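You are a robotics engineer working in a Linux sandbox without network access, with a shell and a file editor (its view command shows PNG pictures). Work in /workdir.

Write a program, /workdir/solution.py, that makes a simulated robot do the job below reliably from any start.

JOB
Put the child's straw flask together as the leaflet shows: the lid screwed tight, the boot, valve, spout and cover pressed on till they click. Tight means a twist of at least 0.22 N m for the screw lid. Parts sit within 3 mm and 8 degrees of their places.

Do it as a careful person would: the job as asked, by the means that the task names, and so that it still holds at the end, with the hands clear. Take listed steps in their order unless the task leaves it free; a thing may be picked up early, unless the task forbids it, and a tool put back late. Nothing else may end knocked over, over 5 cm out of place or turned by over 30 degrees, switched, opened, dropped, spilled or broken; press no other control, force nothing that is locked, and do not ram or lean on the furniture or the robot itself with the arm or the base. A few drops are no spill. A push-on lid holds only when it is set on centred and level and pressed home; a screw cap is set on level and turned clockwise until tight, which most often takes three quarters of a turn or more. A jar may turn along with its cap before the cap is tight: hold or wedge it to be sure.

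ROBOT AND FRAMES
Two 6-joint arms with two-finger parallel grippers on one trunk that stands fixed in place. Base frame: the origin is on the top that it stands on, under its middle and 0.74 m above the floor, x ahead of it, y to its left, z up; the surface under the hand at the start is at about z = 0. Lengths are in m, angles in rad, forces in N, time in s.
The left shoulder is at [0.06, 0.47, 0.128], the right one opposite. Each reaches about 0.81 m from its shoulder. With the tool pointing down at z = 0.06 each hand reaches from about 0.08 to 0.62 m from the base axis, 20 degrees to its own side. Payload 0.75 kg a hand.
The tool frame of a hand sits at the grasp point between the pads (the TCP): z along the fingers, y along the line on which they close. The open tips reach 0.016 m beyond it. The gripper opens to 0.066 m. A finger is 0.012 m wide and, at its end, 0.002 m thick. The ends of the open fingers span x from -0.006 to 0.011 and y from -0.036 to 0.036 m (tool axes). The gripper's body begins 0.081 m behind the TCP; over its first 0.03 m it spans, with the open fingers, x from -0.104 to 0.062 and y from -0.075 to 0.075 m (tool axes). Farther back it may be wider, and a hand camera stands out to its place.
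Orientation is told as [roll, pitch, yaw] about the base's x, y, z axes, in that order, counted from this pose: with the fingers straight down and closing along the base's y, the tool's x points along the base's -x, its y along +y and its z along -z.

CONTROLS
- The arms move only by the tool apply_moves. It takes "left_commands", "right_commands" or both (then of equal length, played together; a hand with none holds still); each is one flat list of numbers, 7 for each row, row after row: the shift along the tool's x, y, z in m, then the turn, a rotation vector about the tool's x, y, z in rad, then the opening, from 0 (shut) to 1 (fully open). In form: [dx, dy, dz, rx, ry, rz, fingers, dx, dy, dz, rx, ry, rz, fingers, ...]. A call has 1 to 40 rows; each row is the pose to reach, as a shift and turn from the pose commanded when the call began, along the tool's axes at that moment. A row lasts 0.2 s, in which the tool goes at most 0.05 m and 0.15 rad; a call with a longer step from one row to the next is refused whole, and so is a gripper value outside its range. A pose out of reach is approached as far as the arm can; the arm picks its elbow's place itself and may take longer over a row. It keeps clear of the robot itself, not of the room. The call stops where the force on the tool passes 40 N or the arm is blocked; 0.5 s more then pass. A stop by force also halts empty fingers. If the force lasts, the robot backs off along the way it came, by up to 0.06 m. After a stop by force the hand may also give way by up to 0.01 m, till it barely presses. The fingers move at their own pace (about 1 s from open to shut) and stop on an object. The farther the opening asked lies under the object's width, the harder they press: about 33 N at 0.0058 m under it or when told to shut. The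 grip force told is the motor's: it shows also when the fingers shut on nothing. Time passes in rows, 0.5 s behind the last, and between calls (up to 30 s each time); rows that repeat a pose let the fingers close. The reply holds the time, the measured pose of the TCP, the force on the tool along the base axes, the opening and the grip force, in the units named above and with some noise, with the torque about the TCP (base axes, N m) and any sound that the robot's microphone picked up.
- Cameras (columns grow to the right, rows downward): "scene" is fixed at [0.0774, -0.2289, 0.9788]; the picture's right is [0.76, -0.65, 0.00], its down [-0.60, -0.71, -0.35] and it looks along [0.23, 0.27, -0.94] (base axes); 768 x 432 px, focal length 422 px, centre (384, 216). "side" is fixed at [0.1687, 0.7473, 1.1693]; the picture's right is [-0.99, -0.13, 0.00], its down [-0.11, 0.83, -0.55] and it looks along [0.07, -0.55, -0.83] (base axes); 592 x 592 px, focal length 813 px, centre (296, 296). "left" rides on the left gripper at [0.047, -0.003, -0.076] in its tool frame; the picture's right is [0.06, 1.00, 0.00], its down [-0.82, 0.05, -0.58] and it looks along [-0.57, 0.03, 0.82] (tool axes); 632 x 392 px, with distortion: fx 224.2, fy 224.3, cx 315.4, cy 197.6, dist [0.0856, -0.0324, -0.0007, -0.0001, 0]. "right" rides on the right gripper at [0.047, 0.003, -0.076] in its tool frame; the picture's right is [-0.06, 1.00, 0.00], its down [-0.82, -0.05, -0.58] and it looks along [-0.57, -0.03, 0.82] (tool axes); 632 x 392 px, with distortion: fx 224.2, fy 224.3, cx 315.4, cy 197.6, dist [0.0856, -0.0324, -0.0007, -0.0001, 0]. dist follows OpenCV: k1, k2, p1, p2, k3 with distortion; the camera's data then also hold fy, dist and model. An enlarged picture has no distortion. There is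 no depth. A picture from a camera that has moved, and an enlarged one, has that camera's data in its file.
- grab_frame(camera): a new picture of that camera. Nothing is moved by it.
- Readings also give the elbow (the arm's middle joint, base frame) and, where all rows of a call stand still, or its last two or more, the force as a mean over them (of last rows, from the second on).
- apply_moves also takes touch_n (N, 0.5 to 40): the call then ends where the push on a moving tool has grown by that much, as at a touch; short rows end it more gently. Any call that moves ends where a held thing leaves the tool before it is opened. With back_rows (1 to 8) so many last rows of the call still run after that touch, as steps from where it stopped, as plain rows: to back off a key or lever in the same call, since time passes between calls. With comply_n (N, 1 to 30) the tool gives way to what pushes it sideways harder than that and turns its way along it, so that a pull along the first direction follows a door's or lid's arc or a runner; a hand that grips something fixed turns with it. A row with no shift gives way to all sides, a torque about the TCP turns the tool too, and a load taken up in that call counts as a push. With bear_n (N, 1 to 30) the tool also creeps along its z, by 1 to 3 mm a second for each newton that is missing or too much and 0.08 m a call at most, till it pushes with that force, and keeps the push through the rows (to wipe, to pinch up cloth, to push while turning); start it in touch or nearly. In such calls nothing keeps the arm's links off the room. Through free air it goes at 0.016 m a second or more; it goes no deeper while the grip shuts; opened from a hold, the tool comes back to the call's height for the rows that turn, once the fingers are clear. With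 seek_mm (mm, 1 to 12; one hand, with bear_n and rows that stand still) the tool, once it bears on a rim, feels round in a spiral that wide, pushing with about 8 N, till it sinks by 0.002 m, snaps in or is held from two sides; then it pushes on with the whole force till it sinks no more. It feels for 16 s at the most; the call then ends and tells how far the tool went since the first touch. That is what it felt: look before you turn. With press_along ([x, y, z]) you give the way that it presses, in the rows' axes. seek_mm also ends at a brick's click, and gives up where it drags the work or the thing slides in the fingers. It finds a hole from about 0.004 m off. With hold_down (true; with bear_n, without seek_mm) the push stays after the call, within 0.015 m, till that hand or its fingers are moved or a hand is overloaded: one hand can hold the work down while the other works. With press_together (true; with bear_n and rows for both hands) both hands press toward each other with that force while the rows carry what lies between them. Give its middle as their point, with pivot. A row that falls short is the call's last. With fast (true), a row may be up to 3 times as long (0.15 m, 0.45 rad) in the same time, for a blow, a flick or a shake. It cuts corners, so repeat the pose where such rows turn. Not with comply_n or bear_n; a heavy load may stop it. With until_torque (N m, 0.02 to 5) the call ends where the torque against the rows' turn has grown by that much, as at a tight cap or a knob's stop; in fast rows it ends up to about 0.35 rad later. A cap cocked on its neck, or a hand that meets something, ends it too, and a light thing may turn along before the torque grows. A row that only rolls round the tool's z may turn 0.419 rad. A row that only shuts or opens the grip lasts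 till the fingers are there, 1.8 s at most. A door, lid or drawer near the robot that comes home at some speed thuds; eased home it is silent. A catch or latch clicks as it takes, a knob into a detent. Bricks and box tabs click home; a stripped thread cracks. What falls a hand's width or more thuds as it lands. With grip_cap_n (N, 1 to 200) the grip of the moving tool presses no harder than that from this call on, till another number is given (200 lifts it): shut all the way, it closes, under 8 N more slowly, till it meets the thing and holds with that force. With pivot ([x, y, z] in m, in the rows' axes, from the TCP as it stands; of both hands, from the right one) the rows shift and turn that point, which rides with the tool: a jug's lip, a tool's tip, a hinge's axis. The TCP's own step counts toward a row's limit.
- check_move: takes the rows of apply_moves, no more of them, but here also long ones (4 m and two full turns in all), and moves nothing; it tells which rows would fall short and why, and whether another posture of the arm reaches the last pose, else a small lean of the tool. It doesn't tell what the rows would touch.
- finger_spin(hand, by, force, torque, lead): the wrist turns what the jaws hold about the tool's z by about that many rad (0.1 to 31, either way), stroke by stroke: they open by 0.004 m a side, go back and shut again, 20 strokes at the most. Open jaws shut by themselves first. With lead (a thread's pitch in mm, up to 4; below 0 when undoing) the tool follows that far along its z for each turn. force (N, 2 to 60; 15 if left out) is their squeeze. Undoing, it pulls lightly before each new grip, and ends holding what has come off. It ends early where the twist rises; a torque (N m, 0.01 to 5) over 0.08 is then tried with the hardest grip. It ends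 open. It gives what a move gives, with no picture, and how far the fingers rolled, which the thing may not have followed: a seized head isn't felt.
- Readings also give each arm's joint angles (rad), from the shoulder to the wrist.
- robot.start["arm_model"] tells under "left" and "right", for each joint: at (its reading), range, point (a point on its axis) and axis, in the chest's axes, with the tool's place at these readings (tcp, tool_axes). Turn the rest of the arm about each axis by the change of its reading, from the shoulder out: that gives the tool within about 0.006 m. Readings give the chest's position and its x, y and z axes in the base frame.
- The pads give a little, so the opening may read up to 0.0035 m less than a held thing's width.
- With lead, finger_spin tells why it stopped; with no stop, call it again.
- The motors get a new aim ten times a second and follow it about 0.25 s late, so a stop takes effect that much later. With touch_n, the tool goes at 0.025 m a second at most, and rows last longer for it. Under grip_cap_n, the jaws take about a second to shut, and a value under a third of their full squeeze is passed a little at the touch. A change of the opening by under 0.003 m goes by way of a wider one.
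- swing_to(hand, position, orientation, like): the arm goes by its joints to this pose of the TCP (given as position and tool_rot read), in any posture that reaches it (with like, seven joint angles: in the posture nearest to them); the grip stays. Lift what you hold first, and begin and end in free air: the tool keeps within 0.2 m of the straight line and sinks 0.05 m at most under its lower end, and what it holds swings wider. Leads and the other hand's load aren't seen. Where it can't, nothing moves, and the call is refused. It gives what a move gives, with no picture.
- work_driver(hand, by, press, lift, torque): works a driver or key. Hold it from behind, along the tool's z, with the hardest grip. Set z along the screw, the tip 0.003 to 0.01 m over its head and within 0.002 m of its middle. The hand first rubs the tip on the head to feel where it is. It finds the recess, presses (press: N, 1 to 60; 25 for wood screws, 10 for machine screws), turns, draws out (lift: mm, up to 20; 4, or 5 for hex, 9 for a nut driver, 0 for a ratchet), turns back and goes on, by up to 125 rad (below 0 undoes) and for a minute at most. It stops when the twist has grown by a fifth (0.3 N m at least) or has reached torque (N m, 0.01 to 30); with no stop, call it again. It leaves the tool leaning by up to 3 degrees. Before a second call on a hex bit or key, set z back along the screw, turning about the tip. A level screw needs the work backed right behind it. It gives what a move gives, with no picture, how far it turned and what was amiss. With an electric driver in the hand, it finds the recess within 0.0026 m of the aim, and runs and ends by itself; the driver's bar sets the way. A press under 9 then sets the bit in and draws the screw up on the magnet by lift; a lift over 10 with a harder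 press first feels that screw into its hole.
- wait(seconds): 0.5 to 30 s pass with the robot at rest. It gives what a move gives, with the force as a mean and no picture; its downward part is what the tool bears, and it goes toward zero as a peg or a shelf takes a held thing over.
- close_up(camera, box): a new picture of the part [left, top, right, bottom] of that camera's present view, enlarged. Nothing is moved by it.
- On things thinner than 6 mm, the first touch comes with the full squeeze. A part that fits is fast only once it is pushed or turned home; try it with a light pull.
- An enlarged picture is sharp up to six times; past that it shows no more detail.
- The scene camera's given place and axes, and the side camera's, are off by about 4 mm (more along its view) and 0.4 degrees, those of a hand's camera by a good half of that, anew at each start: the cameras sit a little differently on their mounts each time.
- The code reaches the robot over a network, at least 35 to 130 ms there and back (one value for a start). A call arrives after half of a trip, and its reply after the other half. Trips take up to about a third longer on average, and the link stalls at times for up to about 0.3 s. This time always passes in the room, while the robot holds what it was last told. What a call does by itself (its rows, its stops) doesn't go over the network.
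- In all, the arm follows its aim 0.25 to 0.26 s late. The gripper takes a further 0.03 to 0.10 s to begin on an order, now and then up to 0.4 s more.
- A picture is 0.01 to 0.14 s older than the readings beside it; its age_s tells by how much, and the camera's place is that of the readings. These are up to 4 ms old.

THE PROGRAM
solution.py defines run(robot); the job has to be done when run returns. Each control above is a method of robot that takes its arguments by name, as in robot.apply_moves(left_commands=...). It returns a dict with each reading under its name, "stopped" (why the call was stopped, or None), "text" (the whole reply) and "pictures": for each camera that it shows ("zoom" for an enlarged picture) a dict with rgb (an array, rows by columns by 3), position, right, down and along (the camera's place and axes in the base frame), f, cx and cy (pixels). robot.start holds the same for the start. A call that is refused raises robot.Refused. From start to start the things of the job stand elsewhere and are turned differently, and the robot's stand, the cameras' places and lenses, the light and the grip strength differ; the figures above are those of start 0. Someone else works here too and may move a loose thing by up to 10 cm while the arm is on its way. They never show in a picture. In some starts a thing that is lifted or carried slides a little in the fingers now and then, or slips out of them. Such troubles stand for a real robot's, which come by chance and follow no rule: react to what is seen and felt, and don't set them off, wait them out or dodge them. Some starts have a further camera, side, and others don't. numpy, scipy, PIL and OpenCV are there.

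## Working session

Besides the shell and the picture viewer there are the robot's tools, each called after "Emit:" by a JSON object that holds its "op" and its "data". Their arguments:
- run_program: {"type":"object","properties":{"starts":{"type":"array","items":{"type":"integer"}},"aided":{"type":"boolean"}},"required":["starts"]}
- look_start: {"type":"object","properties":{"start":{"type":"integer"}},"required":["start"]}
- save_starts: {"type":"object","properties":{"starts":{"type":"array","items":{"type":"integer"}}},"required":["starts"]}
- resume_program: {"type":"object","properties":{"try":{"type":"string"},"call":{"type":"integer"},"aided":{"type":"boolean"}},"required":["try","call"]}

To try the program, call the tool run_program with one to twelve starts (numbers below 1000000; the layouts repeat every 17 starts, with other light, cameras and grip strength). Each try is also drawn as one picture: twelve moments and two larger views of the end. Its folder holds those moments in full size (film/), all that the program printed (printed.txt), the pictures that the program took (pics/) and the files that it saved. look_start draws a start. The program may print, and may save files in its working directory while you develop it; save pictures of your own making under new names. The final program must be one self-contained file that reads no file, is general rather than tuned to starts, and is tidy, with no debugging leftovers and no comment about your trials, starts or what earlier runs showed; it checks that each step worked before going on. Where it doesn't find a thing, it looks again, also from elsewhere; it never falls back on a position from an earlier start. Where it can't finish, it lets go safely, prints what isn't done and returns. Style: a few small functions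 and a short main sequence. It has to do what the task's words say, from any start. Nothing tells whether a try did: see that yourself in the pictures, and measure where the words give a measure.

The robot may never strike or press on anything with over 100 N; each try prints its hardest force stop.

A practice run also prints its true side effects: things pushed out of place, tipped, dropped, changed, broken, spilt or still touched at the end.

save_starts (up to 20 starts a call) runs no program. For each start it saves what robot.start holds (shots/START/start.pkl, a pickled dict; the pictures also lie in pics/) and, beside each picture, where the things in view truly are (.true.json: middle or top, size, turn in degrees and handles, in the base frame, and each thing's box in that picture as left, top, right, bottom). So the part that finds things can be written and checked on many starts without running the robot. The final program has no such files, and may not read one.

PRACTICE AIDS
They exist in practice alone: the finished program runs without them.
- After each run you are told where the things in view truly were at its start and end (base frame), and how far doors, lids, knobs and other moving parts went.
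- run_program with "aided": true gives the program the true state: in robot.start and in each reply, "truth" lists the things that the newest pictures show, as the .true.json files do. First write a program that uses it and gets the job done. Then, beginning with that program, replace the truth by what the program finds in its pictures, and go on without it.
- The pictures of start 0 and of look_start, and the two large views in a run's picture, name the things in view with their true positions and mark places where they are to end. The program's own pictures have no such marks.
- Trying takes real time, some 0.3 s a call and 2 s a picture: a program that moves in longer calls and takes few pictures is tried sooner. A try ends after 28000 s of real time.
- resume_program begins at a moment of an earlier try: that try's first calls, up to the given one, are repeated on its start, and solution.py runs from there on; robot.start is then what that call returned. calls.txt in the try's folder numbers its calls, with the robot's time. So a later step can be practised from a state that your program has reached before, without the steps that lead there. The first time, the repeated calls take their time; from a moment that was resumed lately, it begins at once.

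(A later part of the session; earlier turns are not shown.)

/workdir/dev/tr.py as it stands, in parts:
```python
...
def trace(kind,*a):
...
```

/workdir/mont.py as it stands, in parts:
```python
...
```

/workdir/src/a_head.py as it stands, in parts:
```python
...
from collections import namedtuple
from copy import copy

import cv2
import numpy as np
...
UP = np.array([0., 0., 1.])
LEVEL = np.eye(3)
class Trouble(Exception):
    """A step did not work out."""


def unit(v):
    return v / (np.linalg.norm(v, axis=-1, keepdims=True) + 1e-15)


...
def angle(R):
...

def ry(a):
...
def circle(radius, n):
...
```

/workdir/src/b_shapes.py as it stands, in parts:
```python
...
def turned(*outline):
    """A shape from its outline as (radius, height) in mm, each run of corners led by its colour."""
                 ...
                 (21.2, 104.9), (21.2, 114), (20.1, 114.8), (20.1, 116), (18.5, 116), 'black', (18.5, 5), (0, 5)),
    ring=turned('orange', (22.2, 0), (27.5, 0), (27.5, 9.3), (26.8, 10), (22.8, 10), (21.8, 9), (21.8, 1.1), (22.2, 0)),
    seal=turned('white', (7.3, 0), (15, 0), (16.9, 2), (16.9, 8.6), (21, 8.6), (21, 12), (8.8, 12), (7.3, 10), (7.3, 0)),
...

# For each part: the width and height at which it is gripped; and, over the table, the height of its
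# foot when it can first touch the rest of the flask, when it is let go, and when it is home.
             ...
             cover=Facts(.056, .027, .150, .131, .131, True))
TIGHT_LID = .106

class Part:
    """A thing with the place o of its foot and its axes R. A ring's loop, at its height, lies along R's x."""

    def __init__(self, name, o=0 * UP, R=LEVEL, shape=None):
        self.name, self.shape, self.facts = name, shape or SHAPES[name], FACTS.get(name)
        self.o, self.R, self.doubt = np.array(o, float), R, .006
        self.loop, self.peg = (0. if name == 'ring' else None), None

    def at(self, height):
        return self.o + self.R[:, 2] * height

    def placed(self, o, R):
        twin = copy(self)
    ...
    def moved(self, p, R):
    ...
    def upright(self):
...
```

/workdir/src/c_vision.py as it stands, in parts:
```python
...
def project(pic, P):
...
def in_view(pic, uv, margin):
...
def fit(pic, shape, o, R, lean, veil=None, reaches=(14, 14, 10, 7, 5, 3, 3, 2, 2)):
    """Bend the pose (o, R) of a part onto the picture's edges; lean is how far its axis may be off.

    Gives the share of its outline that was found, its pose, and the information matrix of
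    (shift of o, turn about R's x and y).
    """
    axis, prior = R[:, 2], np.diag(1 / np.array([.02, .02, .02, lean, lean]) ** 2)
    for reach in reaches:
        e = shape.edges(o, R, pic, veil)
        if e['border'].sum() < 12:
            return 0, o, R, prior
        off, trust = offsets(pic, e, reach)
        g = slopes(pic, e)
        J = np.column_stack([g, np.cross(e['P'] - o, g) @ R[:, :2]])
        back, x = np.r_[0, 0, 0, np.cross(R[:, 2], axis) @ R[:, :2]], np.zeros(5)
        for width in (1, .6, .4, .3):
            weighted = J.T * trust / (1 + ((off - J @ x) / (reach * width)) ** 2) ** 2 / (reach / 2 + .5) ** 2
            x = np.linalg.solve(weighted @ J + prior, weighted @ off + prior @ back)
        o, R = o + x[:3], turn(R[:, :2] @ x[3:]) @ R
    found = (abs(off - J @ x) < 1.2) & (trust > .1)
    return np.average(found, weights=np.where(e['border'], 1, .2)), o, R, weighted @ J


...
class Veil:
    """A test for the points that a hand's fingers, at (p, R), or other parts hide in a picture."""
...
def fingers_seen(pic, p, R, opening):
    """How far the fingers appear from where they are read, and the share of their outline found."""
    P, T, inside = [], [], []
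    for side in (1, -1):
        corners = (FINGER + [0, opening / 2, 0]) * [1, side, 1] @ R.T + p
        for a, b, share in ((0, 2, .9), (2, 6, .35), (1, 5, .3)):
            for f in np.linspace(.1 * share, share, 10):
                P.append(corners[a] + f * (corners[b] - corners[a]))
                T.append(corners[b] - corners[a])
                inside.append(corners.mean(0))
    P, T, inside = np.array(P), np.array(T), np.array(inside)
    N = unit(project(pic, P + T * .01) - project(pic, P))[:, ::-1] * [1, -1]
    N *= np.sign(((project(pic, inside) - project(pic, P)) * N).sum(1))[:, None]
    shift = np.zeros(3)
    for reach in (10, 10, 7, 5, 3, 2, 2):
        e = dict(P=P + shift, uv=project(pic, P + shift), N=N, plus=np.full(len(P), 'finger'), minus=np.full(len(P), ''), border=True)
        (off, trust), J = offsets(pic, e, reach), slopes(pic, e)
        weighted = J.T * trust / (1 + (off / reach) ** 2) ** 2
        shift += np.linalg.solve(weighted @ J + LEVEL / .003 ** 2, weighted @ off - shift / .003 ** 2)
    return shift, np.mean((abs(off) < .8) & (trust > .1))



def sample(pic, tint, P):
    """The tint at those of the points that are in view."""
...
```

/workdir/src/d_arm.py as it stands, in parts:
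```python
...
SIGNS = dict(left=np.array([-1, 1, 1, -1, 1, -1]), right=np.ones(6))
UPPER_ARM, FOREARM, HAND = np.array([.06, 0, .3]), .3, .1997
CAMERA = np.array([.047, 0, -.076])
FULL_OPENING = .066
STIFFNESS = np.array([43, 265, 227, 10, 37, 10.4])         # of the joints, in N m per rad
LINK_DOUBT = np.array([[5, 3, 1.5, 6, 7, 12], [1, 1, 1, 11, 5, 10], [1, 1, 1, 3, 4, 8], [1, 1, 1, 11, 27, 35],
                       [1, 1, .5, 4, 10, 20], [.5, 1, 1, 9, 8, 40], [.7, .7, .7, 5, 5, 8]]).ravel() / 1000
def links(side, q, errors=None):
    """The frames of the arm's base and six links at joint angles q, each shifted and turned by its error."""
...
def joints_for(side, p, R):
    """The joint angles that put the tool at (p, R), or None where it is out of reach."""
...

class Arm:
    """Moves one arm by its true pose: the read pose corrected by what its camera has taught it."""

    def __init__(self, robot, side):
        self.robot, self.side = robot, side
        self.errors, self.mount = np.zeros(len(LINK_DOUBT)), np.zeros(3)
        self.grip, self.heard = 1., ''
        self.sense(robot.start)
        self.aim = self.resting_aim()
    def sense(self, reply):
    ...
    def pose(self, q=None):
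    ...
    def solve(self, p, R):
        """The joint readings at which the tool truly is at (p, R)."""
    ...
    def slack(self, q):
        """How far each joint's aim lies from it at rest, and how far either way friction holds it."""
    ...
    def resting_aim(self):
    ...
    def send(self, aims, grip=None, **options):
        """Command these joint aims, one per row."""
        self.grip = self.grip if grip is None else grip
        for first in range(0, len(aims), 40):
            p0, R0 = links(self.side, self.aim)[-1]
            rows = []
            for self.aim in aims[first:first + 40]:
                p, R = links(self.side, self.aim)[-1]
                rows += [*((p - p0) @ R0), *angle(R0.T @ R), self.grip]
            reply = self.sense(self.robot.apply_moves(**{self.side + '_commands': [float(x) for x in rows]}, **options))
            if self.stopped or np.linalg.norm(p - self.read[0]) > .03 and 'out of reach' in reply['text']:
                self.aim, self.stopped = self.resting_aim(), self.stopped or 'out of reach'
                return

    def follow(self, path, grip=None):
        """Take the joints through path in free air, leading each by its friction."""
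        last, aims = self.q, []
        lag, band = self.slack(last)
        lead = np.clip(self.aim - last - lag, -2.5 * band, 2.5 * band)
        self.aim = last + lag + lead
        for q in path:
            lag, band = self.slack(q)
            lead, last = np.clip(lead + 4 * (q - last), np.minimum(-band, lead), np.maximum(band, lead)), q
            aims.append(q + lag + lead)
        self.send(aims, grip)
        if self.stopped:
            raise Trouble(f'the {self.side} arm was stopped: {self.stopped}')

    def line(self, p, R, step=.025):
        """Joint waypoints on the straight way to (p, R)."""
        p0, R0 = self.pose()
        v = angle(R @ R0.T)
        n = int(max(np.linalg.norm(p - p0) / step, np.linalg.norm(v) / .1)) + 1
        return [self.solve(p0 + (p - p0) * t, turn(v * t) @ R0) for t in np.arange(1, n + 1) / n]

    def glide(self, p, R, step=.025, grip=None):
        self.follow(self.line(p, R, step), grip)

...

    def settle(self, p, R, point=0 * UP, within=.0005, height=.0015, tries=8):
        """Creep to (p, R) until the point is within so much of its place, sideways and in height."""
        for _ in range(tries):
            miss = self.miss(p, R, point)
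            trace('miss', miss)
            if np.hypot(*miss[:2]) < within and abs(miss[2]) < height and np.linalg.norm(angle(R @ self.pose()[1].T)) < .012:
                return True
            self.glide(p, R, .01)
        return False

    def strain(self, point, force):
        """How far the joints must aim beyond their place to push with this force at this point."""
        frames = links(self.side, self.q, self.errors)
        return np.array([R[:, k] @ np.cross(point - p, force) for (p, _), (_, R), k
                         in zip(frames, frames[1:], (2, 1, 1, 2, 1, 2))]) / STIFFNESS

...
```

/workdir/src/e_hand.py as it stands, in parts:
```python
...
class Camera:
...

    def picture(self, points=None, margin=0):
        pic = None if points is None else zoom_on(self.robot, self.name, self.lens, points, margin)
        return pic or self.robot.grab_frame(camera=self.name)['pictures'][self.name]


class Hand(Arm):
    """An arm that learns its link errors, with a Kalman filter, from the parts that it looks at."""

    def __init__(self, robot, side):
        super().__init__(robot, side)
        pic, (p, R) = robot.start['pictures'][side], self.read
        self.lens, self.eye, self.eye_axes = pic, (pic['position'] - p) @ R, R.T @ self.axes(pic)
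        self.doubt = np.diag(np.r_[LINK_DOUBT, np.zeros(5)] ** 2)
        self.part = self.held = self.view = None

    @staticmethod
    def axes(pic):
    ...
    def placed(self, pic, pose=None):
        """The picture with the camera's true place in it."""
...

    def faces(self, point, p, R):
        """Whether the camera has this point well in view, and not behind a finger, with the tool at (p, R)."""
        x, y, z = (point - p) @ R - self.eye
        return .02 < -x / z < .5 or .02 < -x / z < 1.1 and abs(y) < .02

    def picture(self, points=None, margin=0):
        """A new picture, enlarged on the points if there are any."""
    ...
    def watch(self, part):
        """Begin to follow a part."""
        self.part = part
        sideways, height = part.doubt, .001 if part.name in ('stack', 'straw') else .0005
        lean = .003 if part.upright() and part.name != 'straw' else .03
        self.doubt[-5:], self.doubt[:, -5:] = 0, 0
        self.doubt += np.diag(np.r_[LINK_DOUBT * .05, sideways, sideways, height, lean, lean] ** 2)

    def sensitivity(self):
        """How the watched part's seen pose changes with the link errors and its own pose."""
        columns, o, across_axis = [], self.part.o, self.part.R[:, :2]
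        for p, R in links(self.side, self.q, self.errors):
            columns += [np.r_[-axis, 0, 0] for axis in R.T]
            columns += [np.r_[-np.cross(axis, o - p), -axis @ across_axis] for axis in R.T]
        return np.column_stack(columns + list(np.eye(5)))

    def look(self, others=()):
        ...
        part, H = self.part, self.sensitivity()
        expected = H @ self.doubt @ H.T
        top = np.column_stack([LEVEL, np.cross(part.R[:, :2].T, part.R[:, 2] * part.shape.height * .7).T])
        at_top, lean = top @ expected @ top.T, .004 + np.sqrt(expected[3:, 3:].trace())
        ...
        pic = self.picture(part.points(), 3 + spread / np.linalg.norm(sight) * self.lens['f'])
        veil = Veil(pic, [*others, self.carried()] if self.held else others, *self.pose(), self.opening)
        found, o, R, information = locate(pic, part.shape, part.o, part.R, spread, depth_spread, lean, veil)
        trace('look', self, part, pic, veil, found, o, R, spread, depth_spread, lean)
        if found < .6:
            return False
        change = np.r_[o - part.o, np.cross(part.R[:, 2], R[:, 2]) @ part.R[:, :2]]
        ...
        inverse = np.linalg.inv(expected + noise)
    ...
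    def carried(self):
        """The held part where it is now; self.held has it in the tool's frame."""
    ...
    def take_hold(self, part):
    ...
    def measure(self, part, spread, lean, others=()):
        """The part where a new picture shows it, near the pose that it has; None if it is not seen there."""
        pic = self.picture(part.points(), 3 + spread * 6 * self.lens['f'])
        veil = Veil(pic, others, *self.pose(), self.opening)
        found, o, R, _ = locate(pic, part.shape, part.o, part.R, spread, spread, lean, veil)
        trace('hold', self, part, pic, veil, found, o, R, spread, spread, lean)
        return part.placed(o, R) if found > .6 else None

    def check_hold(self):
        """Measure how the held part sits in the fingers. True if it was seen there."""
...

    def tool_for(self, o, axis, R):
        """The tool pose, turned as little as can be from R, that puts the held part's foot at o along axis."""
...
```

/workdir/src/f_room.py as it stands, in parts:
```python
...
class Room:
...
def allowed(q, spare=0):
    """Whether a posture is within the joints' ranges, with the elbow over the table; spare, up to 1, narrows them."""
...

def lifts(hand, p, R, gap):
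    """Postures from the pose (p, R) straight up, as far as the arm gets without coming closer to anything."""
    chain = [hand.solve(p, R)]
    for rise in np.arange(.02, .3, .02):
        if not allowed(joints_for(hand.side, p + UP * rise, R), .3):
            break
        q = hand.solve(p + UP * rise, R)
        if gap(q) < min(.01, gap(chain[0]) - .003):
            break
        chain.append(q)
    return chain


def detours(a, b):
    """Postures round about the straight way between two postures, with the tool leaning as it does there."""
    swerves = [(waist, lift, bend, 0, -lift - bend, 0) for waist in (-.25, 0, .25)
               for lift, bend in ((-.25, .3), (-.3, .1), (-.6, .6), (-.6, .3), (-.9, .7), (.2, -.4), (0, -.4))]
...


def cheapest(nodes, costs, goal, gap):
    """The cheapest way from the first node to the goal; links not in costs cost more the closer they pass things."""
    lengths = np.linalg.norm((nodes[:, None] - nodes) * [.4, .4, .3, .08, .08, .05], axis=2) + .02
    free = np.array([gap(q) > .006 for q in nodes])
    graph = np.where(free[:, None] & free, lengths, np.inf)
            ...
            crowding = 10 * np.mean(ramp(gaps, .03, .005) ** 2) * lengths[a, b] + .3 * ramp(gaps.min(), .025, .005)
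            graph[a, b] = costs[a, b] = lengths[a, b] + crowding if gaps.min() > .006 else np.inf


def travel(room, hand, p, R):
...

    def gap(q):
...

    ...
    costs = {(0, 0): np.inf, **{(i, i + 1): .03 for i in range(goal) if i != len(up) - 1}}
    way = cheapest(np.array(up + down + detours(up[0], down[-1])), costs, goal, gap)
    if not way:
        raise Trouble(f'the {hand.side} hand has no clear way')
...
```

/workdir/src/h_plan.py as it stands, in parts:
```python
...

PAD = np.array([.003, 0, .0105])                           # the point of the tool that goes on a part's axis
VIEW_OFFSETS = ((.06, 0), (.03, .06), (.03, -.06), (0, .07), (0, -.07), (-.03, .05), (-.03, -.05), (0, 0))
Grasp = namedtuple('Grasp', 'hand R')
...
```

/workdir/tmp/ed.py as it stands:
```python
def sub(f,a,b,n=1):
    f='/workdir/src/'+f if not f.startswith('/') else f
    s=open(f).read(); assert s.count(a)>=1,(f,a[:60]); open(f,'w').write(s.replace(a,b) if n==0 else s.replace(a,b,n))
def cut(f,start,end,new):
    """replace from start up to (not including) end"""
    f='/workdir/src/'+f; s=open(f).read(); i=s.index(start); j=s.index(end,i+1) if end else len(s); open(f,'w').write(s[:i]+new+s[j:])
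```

View /workdir/tmp/a.png

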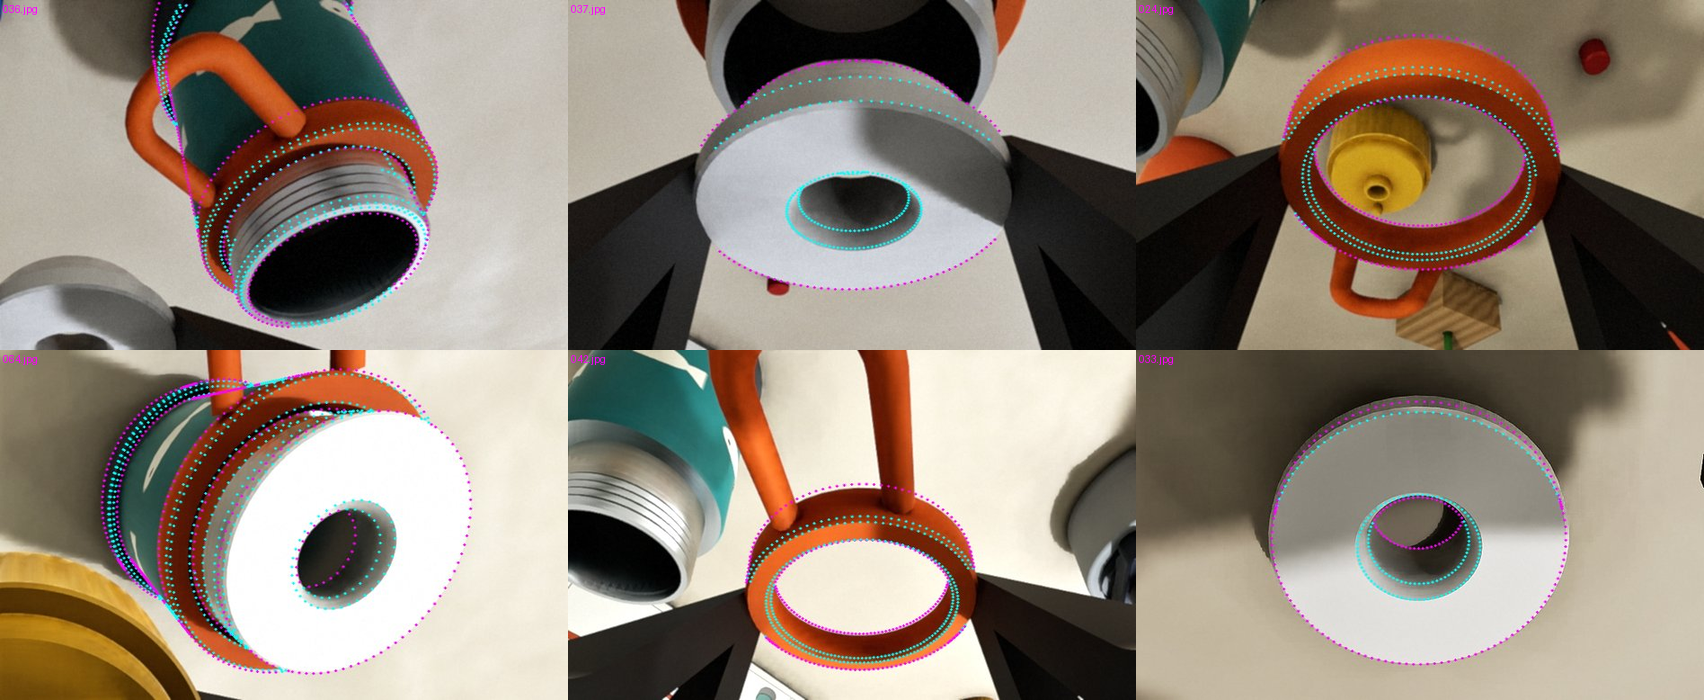

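```bash
cd /workdir && rm -f tmp/a.png; python3 mont.py tmp/a.png 3 0.7 runs/028_start101/v/074.jpg runs/028_start101/v/075.jpg runs/028_start101/v/085.jpg runs/028_start104/v/066.jpg runs/028_start104/v/059.jpg runs/028_start104/v/047.jpg; grep -h -B1 -A1 "#66 \|#59 \|#47 " runs/028_start104/out.txt | cut -c1-150
```

```text
 look#46 c92 l flask 0.87 [1.4,-6.7,0.7,-13.2,-0.5] s31 chi 1.3
 look#47 c93 l seal 0.00 [0.0,0.0,0.0,0.0,0.0] s26
 spot#48 c95 left lid 0.67/0.60 at [548.0,559.0] dz -40 up 0.0
--
 look#58 c110 l ring 0.86 [1.7,5.2,-0.6,-1.3,-3.7] s25 chi 0.5
 look#59 c111 l flask 0.00 [0.0,0.0,0.0,0.0,0.0] s23
 look#60 c112 l seal 0.77 [-5.5,-37.3,-45.9,-12.1,22.0] s26 chi 26.3
--
 look#65 c120 r straw 0.89 [1.1,-0.7,-6.6,-27.7,-10.4] s20 chi 8.6
 look#66 c121 r cover 0.00 [0.0,0.0,0.0,0.0,0.0] s21
 spot#67 c123 right lid 0.58/0.58 at [890.0,641.0] dz -14 up 0.0
```

View /workdir/tmp/a.png

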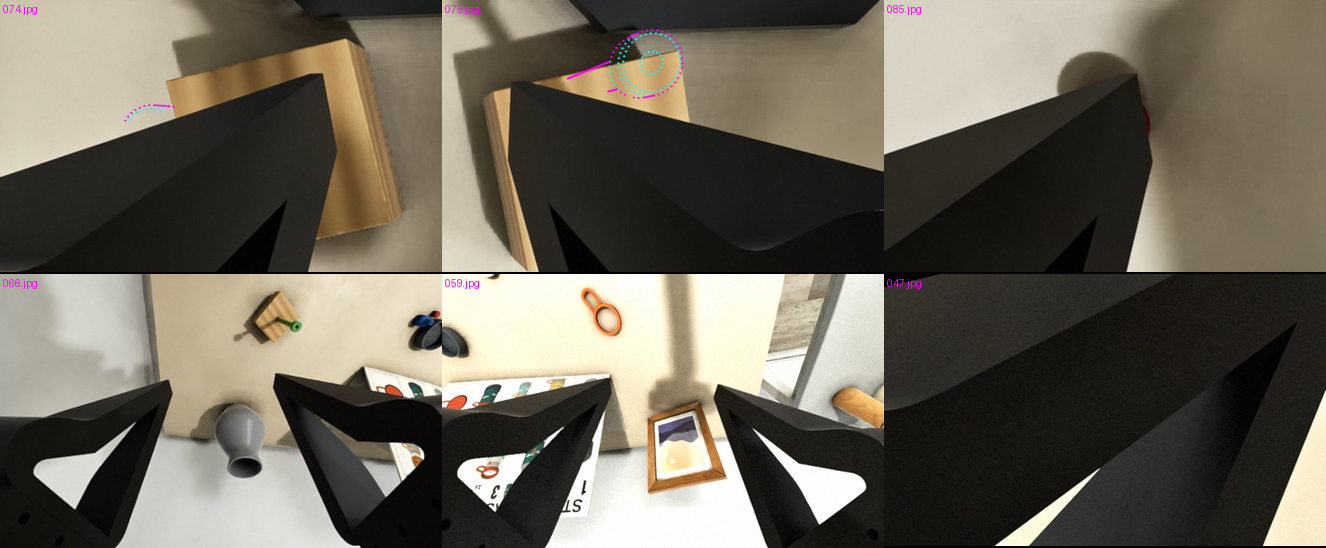

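```bash
cd /workdir && cp -r src tmp/src_028 && cat > tmp/e1.py <<'E'
import sys; sys.path.insert(0,'/workdir/tmp')
from ed import *
sub('a_head.py',"from copy import copy\n","from copy import copy\nfrom itertools import groupby\n")
sub('a_head.py','''    """A step did not work out."""
''','''    """A step did not work out."""


class Moved(Trouble):
    """A part was found elsewhere than noted, and is noted anew."""
''')
sub('a_head.py',"a @ b))\n\n\n\n","a @ b))\n\n\n")
# ---- shapes
sub('b_shapes.py',"ring=turned('orange', (22.2, 0), (27.5, 0), (27.5, 9.3), (26.8, 10), (22.8, 10), (21.8, 9), (21.8, 1.1), (22.2, 0)),",
"ring=turned('orange', (22.2, 0), (26.9, 0), (27.5, .6), (27.5, 9.3), (26.8, 10), (22.8, 10), (21.8, 9), (21.8, 1.1), (22.2, 0)),")
cut('b_shapes.py',"# For each part: the width","TIGHT_LID =",'''# For each part: the width and height at which it is gripped; over the table, the height of its foot when it
# can first touch the rest of the flask, when it is let go, and when it is home; whether it clicks home; and
# how much of its outline a picture must show.
Facts = namedtuple('Facts', 'width grip entry release seat clicks outline')
FACTS = dict(boot=Facts(.062, .011, 0, 0, 0, False, .55),
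             flask=Facts(.055, .065, .022, .004, .004, True, .55),
             ring=Facts(.055, .008, .120, .095, .094, False, .55),
             seal=Facts(.042, .0105, .120, .116, .1115, False, .55),
             lid=Facts(.056, .014, .124, .112, .112, False, .6),
             straw=Facts(.014, .120, .144, .031, .021, False, .7),
             valve=Facts(.012, .0105, .145, .138, .138, True, .78),
             spout=Facts(.021, .011, .153, .138, .138, True, .75),
             cover=Facts(.056, .027, .150, .131, .131, True, .75))
''')
sub('b_shapes.py','''A ring's loop, at its height, lies along R's x."""''','''A ring's loop, at its height, lies along R's x.

    A part is aloft from when it is let go on the stack until it is known to be home.
    """''')
sub('b_shapes.py',"self.o, self.R, self.doubt = np.array(o, float), R, .006","self.o, self.R, self.doubt, self.aloft = np.array(o, float), R, .006, False")
# ---- vision
sub('c_vision.py',"    found = (abs(off - J @ x) < 1.2) & (trust > .1)\n","    found = (abs(off - J @ x) < np.maximum(1.2, .00018 * np.linalg.norm(g, axis=1))) & (trust > .1)\n")
sub('c_vision.py',"(trust > .1))\n\n\n\ndef","(trust > .1))\n\n\ndef")
# ---- arm
sub('d_arm.py','''class Arm:''','''def in_rows(side, start, aims):
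    """The joint aims, with more put between those that lie farther apart than a row may go."""
    rows = []
    for a, b in zip([start, *aims], aims):
        (p0, R0), (p, R) = links(side, a)[-1], links(side, b)[-1]
        n = int(max(np.linalg.norm(p - p0) / .04, np.linalg.norm(angle(R0.T @ R)) / .145)) + 1
        rows += [a + (b - a) * k / n for k in range(1, n + 1)]
    return rows


class Arm:''')
sub('d_arm.py',"        self.grip = self.grip if grip is None else grip\n        for first","        self.grip, aims = self.grip if grip is None else grip, in_rows(self.side, self.aim, aims)\n        for first")
cut('d_arm.py',"    def follow(self","    def line(",'''    def lead(self, path):
        """Take the joints through path in free air, leading each by its friction."""
        last, aims = self.q, []
        lag, band = self.slack(last)
        lead = np.clip(self.aim - last - lag, -2.5 * band, 2.5 * band)
        self.aim = last + lag + lead
        for q in path:
            lag, band = self.slack(q)
            lead, last = np.clip(lead + 4 * (q - last), np.minimum(-band, lead), np.maximum(band, lead)), q
            aims.append(q + lag + lead)
        self.send(aims)

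    def swing(self, q):
        """Go by the joints to a posture near by."""
        aim = q + self.slack(q)[0]
        p, R = links(self.side, aim)[-1]
        self.sense(self.robot.swing_to(hand=self.side, position=p.tolist(), like=np.insert(aim * SIGNS[self.side], 2, 0).tolist(),
                                       orientation=Rotation.from_matrix(R @ ry(np.pi)).as_euler('xyz').tolist()))
        self.aim = self.resting_aim() if self.stopped else aim

    def follow(self, path):
        """Go through these postures: in rows, but with a swing where the wrist bends from one side to the other."""
        for bend, stretch in groupby((q for q in path if abs(q[4]) > .17), lambda q: np.sign(q[4])):
            stretch, self.stopped = list(stretch), None
            if bend != np.sign(self.q[4]):
                self.swing(stretch[0])
            if not self.stopped:
                self.lead(stretch)
            if self.stopped:
                raise Trouble(f'the {self.side} arm was stopped: {self.stopped}')

''')
sub('d_arm.py','''    def glide(self, p, R, step=.025, grip=None):
        self.follow(self.line(p, R, step), grip)''','''    def glide(self, p, R, step=.025):
        self.follow(self.line(p, R, step))''')
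cut('d_arm.py',"    def settle(self","    def strain(",'''    def settle(self, p, R, point=0 * UP, within=.0005, height=.0015):
        """Creep to (p, R) until the point is so near its place, sideways and in height; less near, the longer it takes."""
        far = 0
        for leeway in 1 + np.arange(14) / 7:
            miss, askew = self.miss(p, R, point), np.linalg.norm(angle(R @ self.pose()[1].T))
            trace('miss', miss)
            if max(np.hypot(*miss[:2]) / within, abs(miss[2]) / height, askew / .012) < leeway:
                return
            far = (far + 1) * (np.linalg.norm(miss) > .008)
            if far > 3:
                break
            self.glide(p, R, .01)
        raise Trouble(f'the {self.side} hand does not get to its place')

''')
# ---- hand
sub('e_hand.py','''['pictures'][self.name]

''','''['pictures'][self.name]

    @staticmethod
    def veil(pic, others):
        return Veil(pic, others)

''')
sub('e_hand.py',"        self.part = self.held = self.view = None\n","        self.part = self.held = self.view = None\n        self.blind = Veil(self.placed(pic, (0 * UP, LEVEL)), (), 0 * UP, LEVEL, FULL_OPENING)\n")
cut('e_hand.py',"    def faces(self","    def picture(self, points=None, margin=0):\n        \"\"\"A new",'''    def faces(self, part, p, R):
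        """Whether the camera has most of a part well in view, and not behind a finger, with the open tool at (p, R)."""
        around = circle(.005 + part.shape.radius / 2, 8) @ part.R.T
        P = (np.vstack([around + part.at(share * part.shape.height) for share in (.4, .7, 1)]) - p) @ R
        return np.mean(in_view(self.blind.pic, project(self.blind.pic, P), 25) & ~self.blind(P)) > .85

    def veil(self, pic, others):
        return Veil(pic, others, *self.pose(), self.opening)

''')
cut('e_hand.py',"        sideways, height = part.doubt","    def sensitivity",'''        height = .006 if part.aloft else .001 if part.name in ('stack', 'straw') else .0005
        lean = .08 if part.aloft or not part.upright() else .03 if part.name == 'straw' else .003
        self.doubt[-5:], self.doubt[:, -5:] = 0, 0
        self.doubt += np.diag(np.r_[LINK_DOUBT * .05, part.doubt, part.doubt, height, lean, lean] ** 2)

''')
sub('e_hand.py',"veil = Veil(pic, [*others, self.carried()] if self.held else others, *self.pose(), self.opening)","veil = self.veil(pic, [*others, self.carried()] if self.held else others)")
sub('e_hand.py',"        if found < .6:\n","        if found < part.facts.outline:\n")
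sub('e_hand.py',"        veil = Veil(pic, others, *self.pose(), self.opening)\n        found","        veil = self.veil(pic, others)\n        found")
sub('e_hand.py',"if found > .6 else None","if found > part.facts.outline else None")
cut('e_hand.py',"    def check_hold","    def tool_for",'''    def holds(self):
        """Whether the shut fingers still have the held part between them."""
        return self.opening > .3 * self.held.facts.width

    def check_hold(self):
        """Measure how the held part sits in the fingers, where it may have slid or swung. True if it was seen there."""
        for swing in (0, .2, -.2, .4, -.4) if self.holds() else ():
            guess = self.held.moved(PAD - ry(swing) @ PAD, ry(swing))
            seen = self.measure(guess.moved(*self.pose()), .012 + .012 * bool(swing), .05)
            if seen:
                self.take_hold(seen)
                return True
        return False

''')
sub('h_plan.py',"PAD = np.array([.003, 0, .0105])                           # the point of the tool that goes on a part's axis\n","")
sub('d_arm.py',"CAMERA = np.array([.047, 0, -.076])\n","PAD = np.array([.003, 0, .0105])                           # the point of the tool that goes on a part's axis\n")
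# ---- room
cut('f_room.py',"def lifts(","def detours(",'''def lifts(hand, p, R, gap):
    """Postures from the pose (p, R) up, or else back, as far as the arm gets without coming closer to anything."""
    chain = [hand.solve(p, R)]
    for _ in range(14):
        steps = [p + .02 * unit(UP - R[:, 2] * back) for back in (0, 1, 4)]
        for p in (p for p in steps if allowed(joints_for(hand.side, p, R), .3)):
            q = hand.solve(p, R)
            if gap(q) > min(.01, gap(chain[0]) - .003):
                chain.append(q)
                break
        else:
            break
    return chain


''')
sub('f_room.py',"def cheapest(nodes, costs, goal, gap):","def cheapest(nodes, costs, goal, gap, least):")
sub('f_room.py',"gap(q) > .006 for q in nodes]","gap(q) > least for q in nodes]")
sub('f_room.py',"if gaps.min() > .006 else np.inf","if gaps.min() > least else np.inf")
sub('f_room.py',"    way = cheapest(np.array(up + down + detours(up[0], down[-1])), costs, goal, gap)\n","    nodes = np.array(up + down + detours(up[0], down[-1]))\n    way = cheapest(nodes, dict(costs), goal, gap, .006) or cheapest(nodes, costs, goal, gap, -.002)\n")
E
python3 tmp/e1.py && grep -n "CAMERA\|grip=" src/*.py
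```

```text
src/b_shapes.py:169:            stack.facts = FACTS[name]._replace(grip=height + FACTS[name].grip)
src/d_arm.py:106:    def send(self, aims, grip=None, **options):
src/i_steps.py:56:        hand.glide(*lookout(hand, *LOOKOUTS[0]), grip=1.)
src/i_steps.py:419:    lid.facts = FACTS['lid']._replace(grip=(lid_pose(job, 0)[0])[2] - PAD[2])
```

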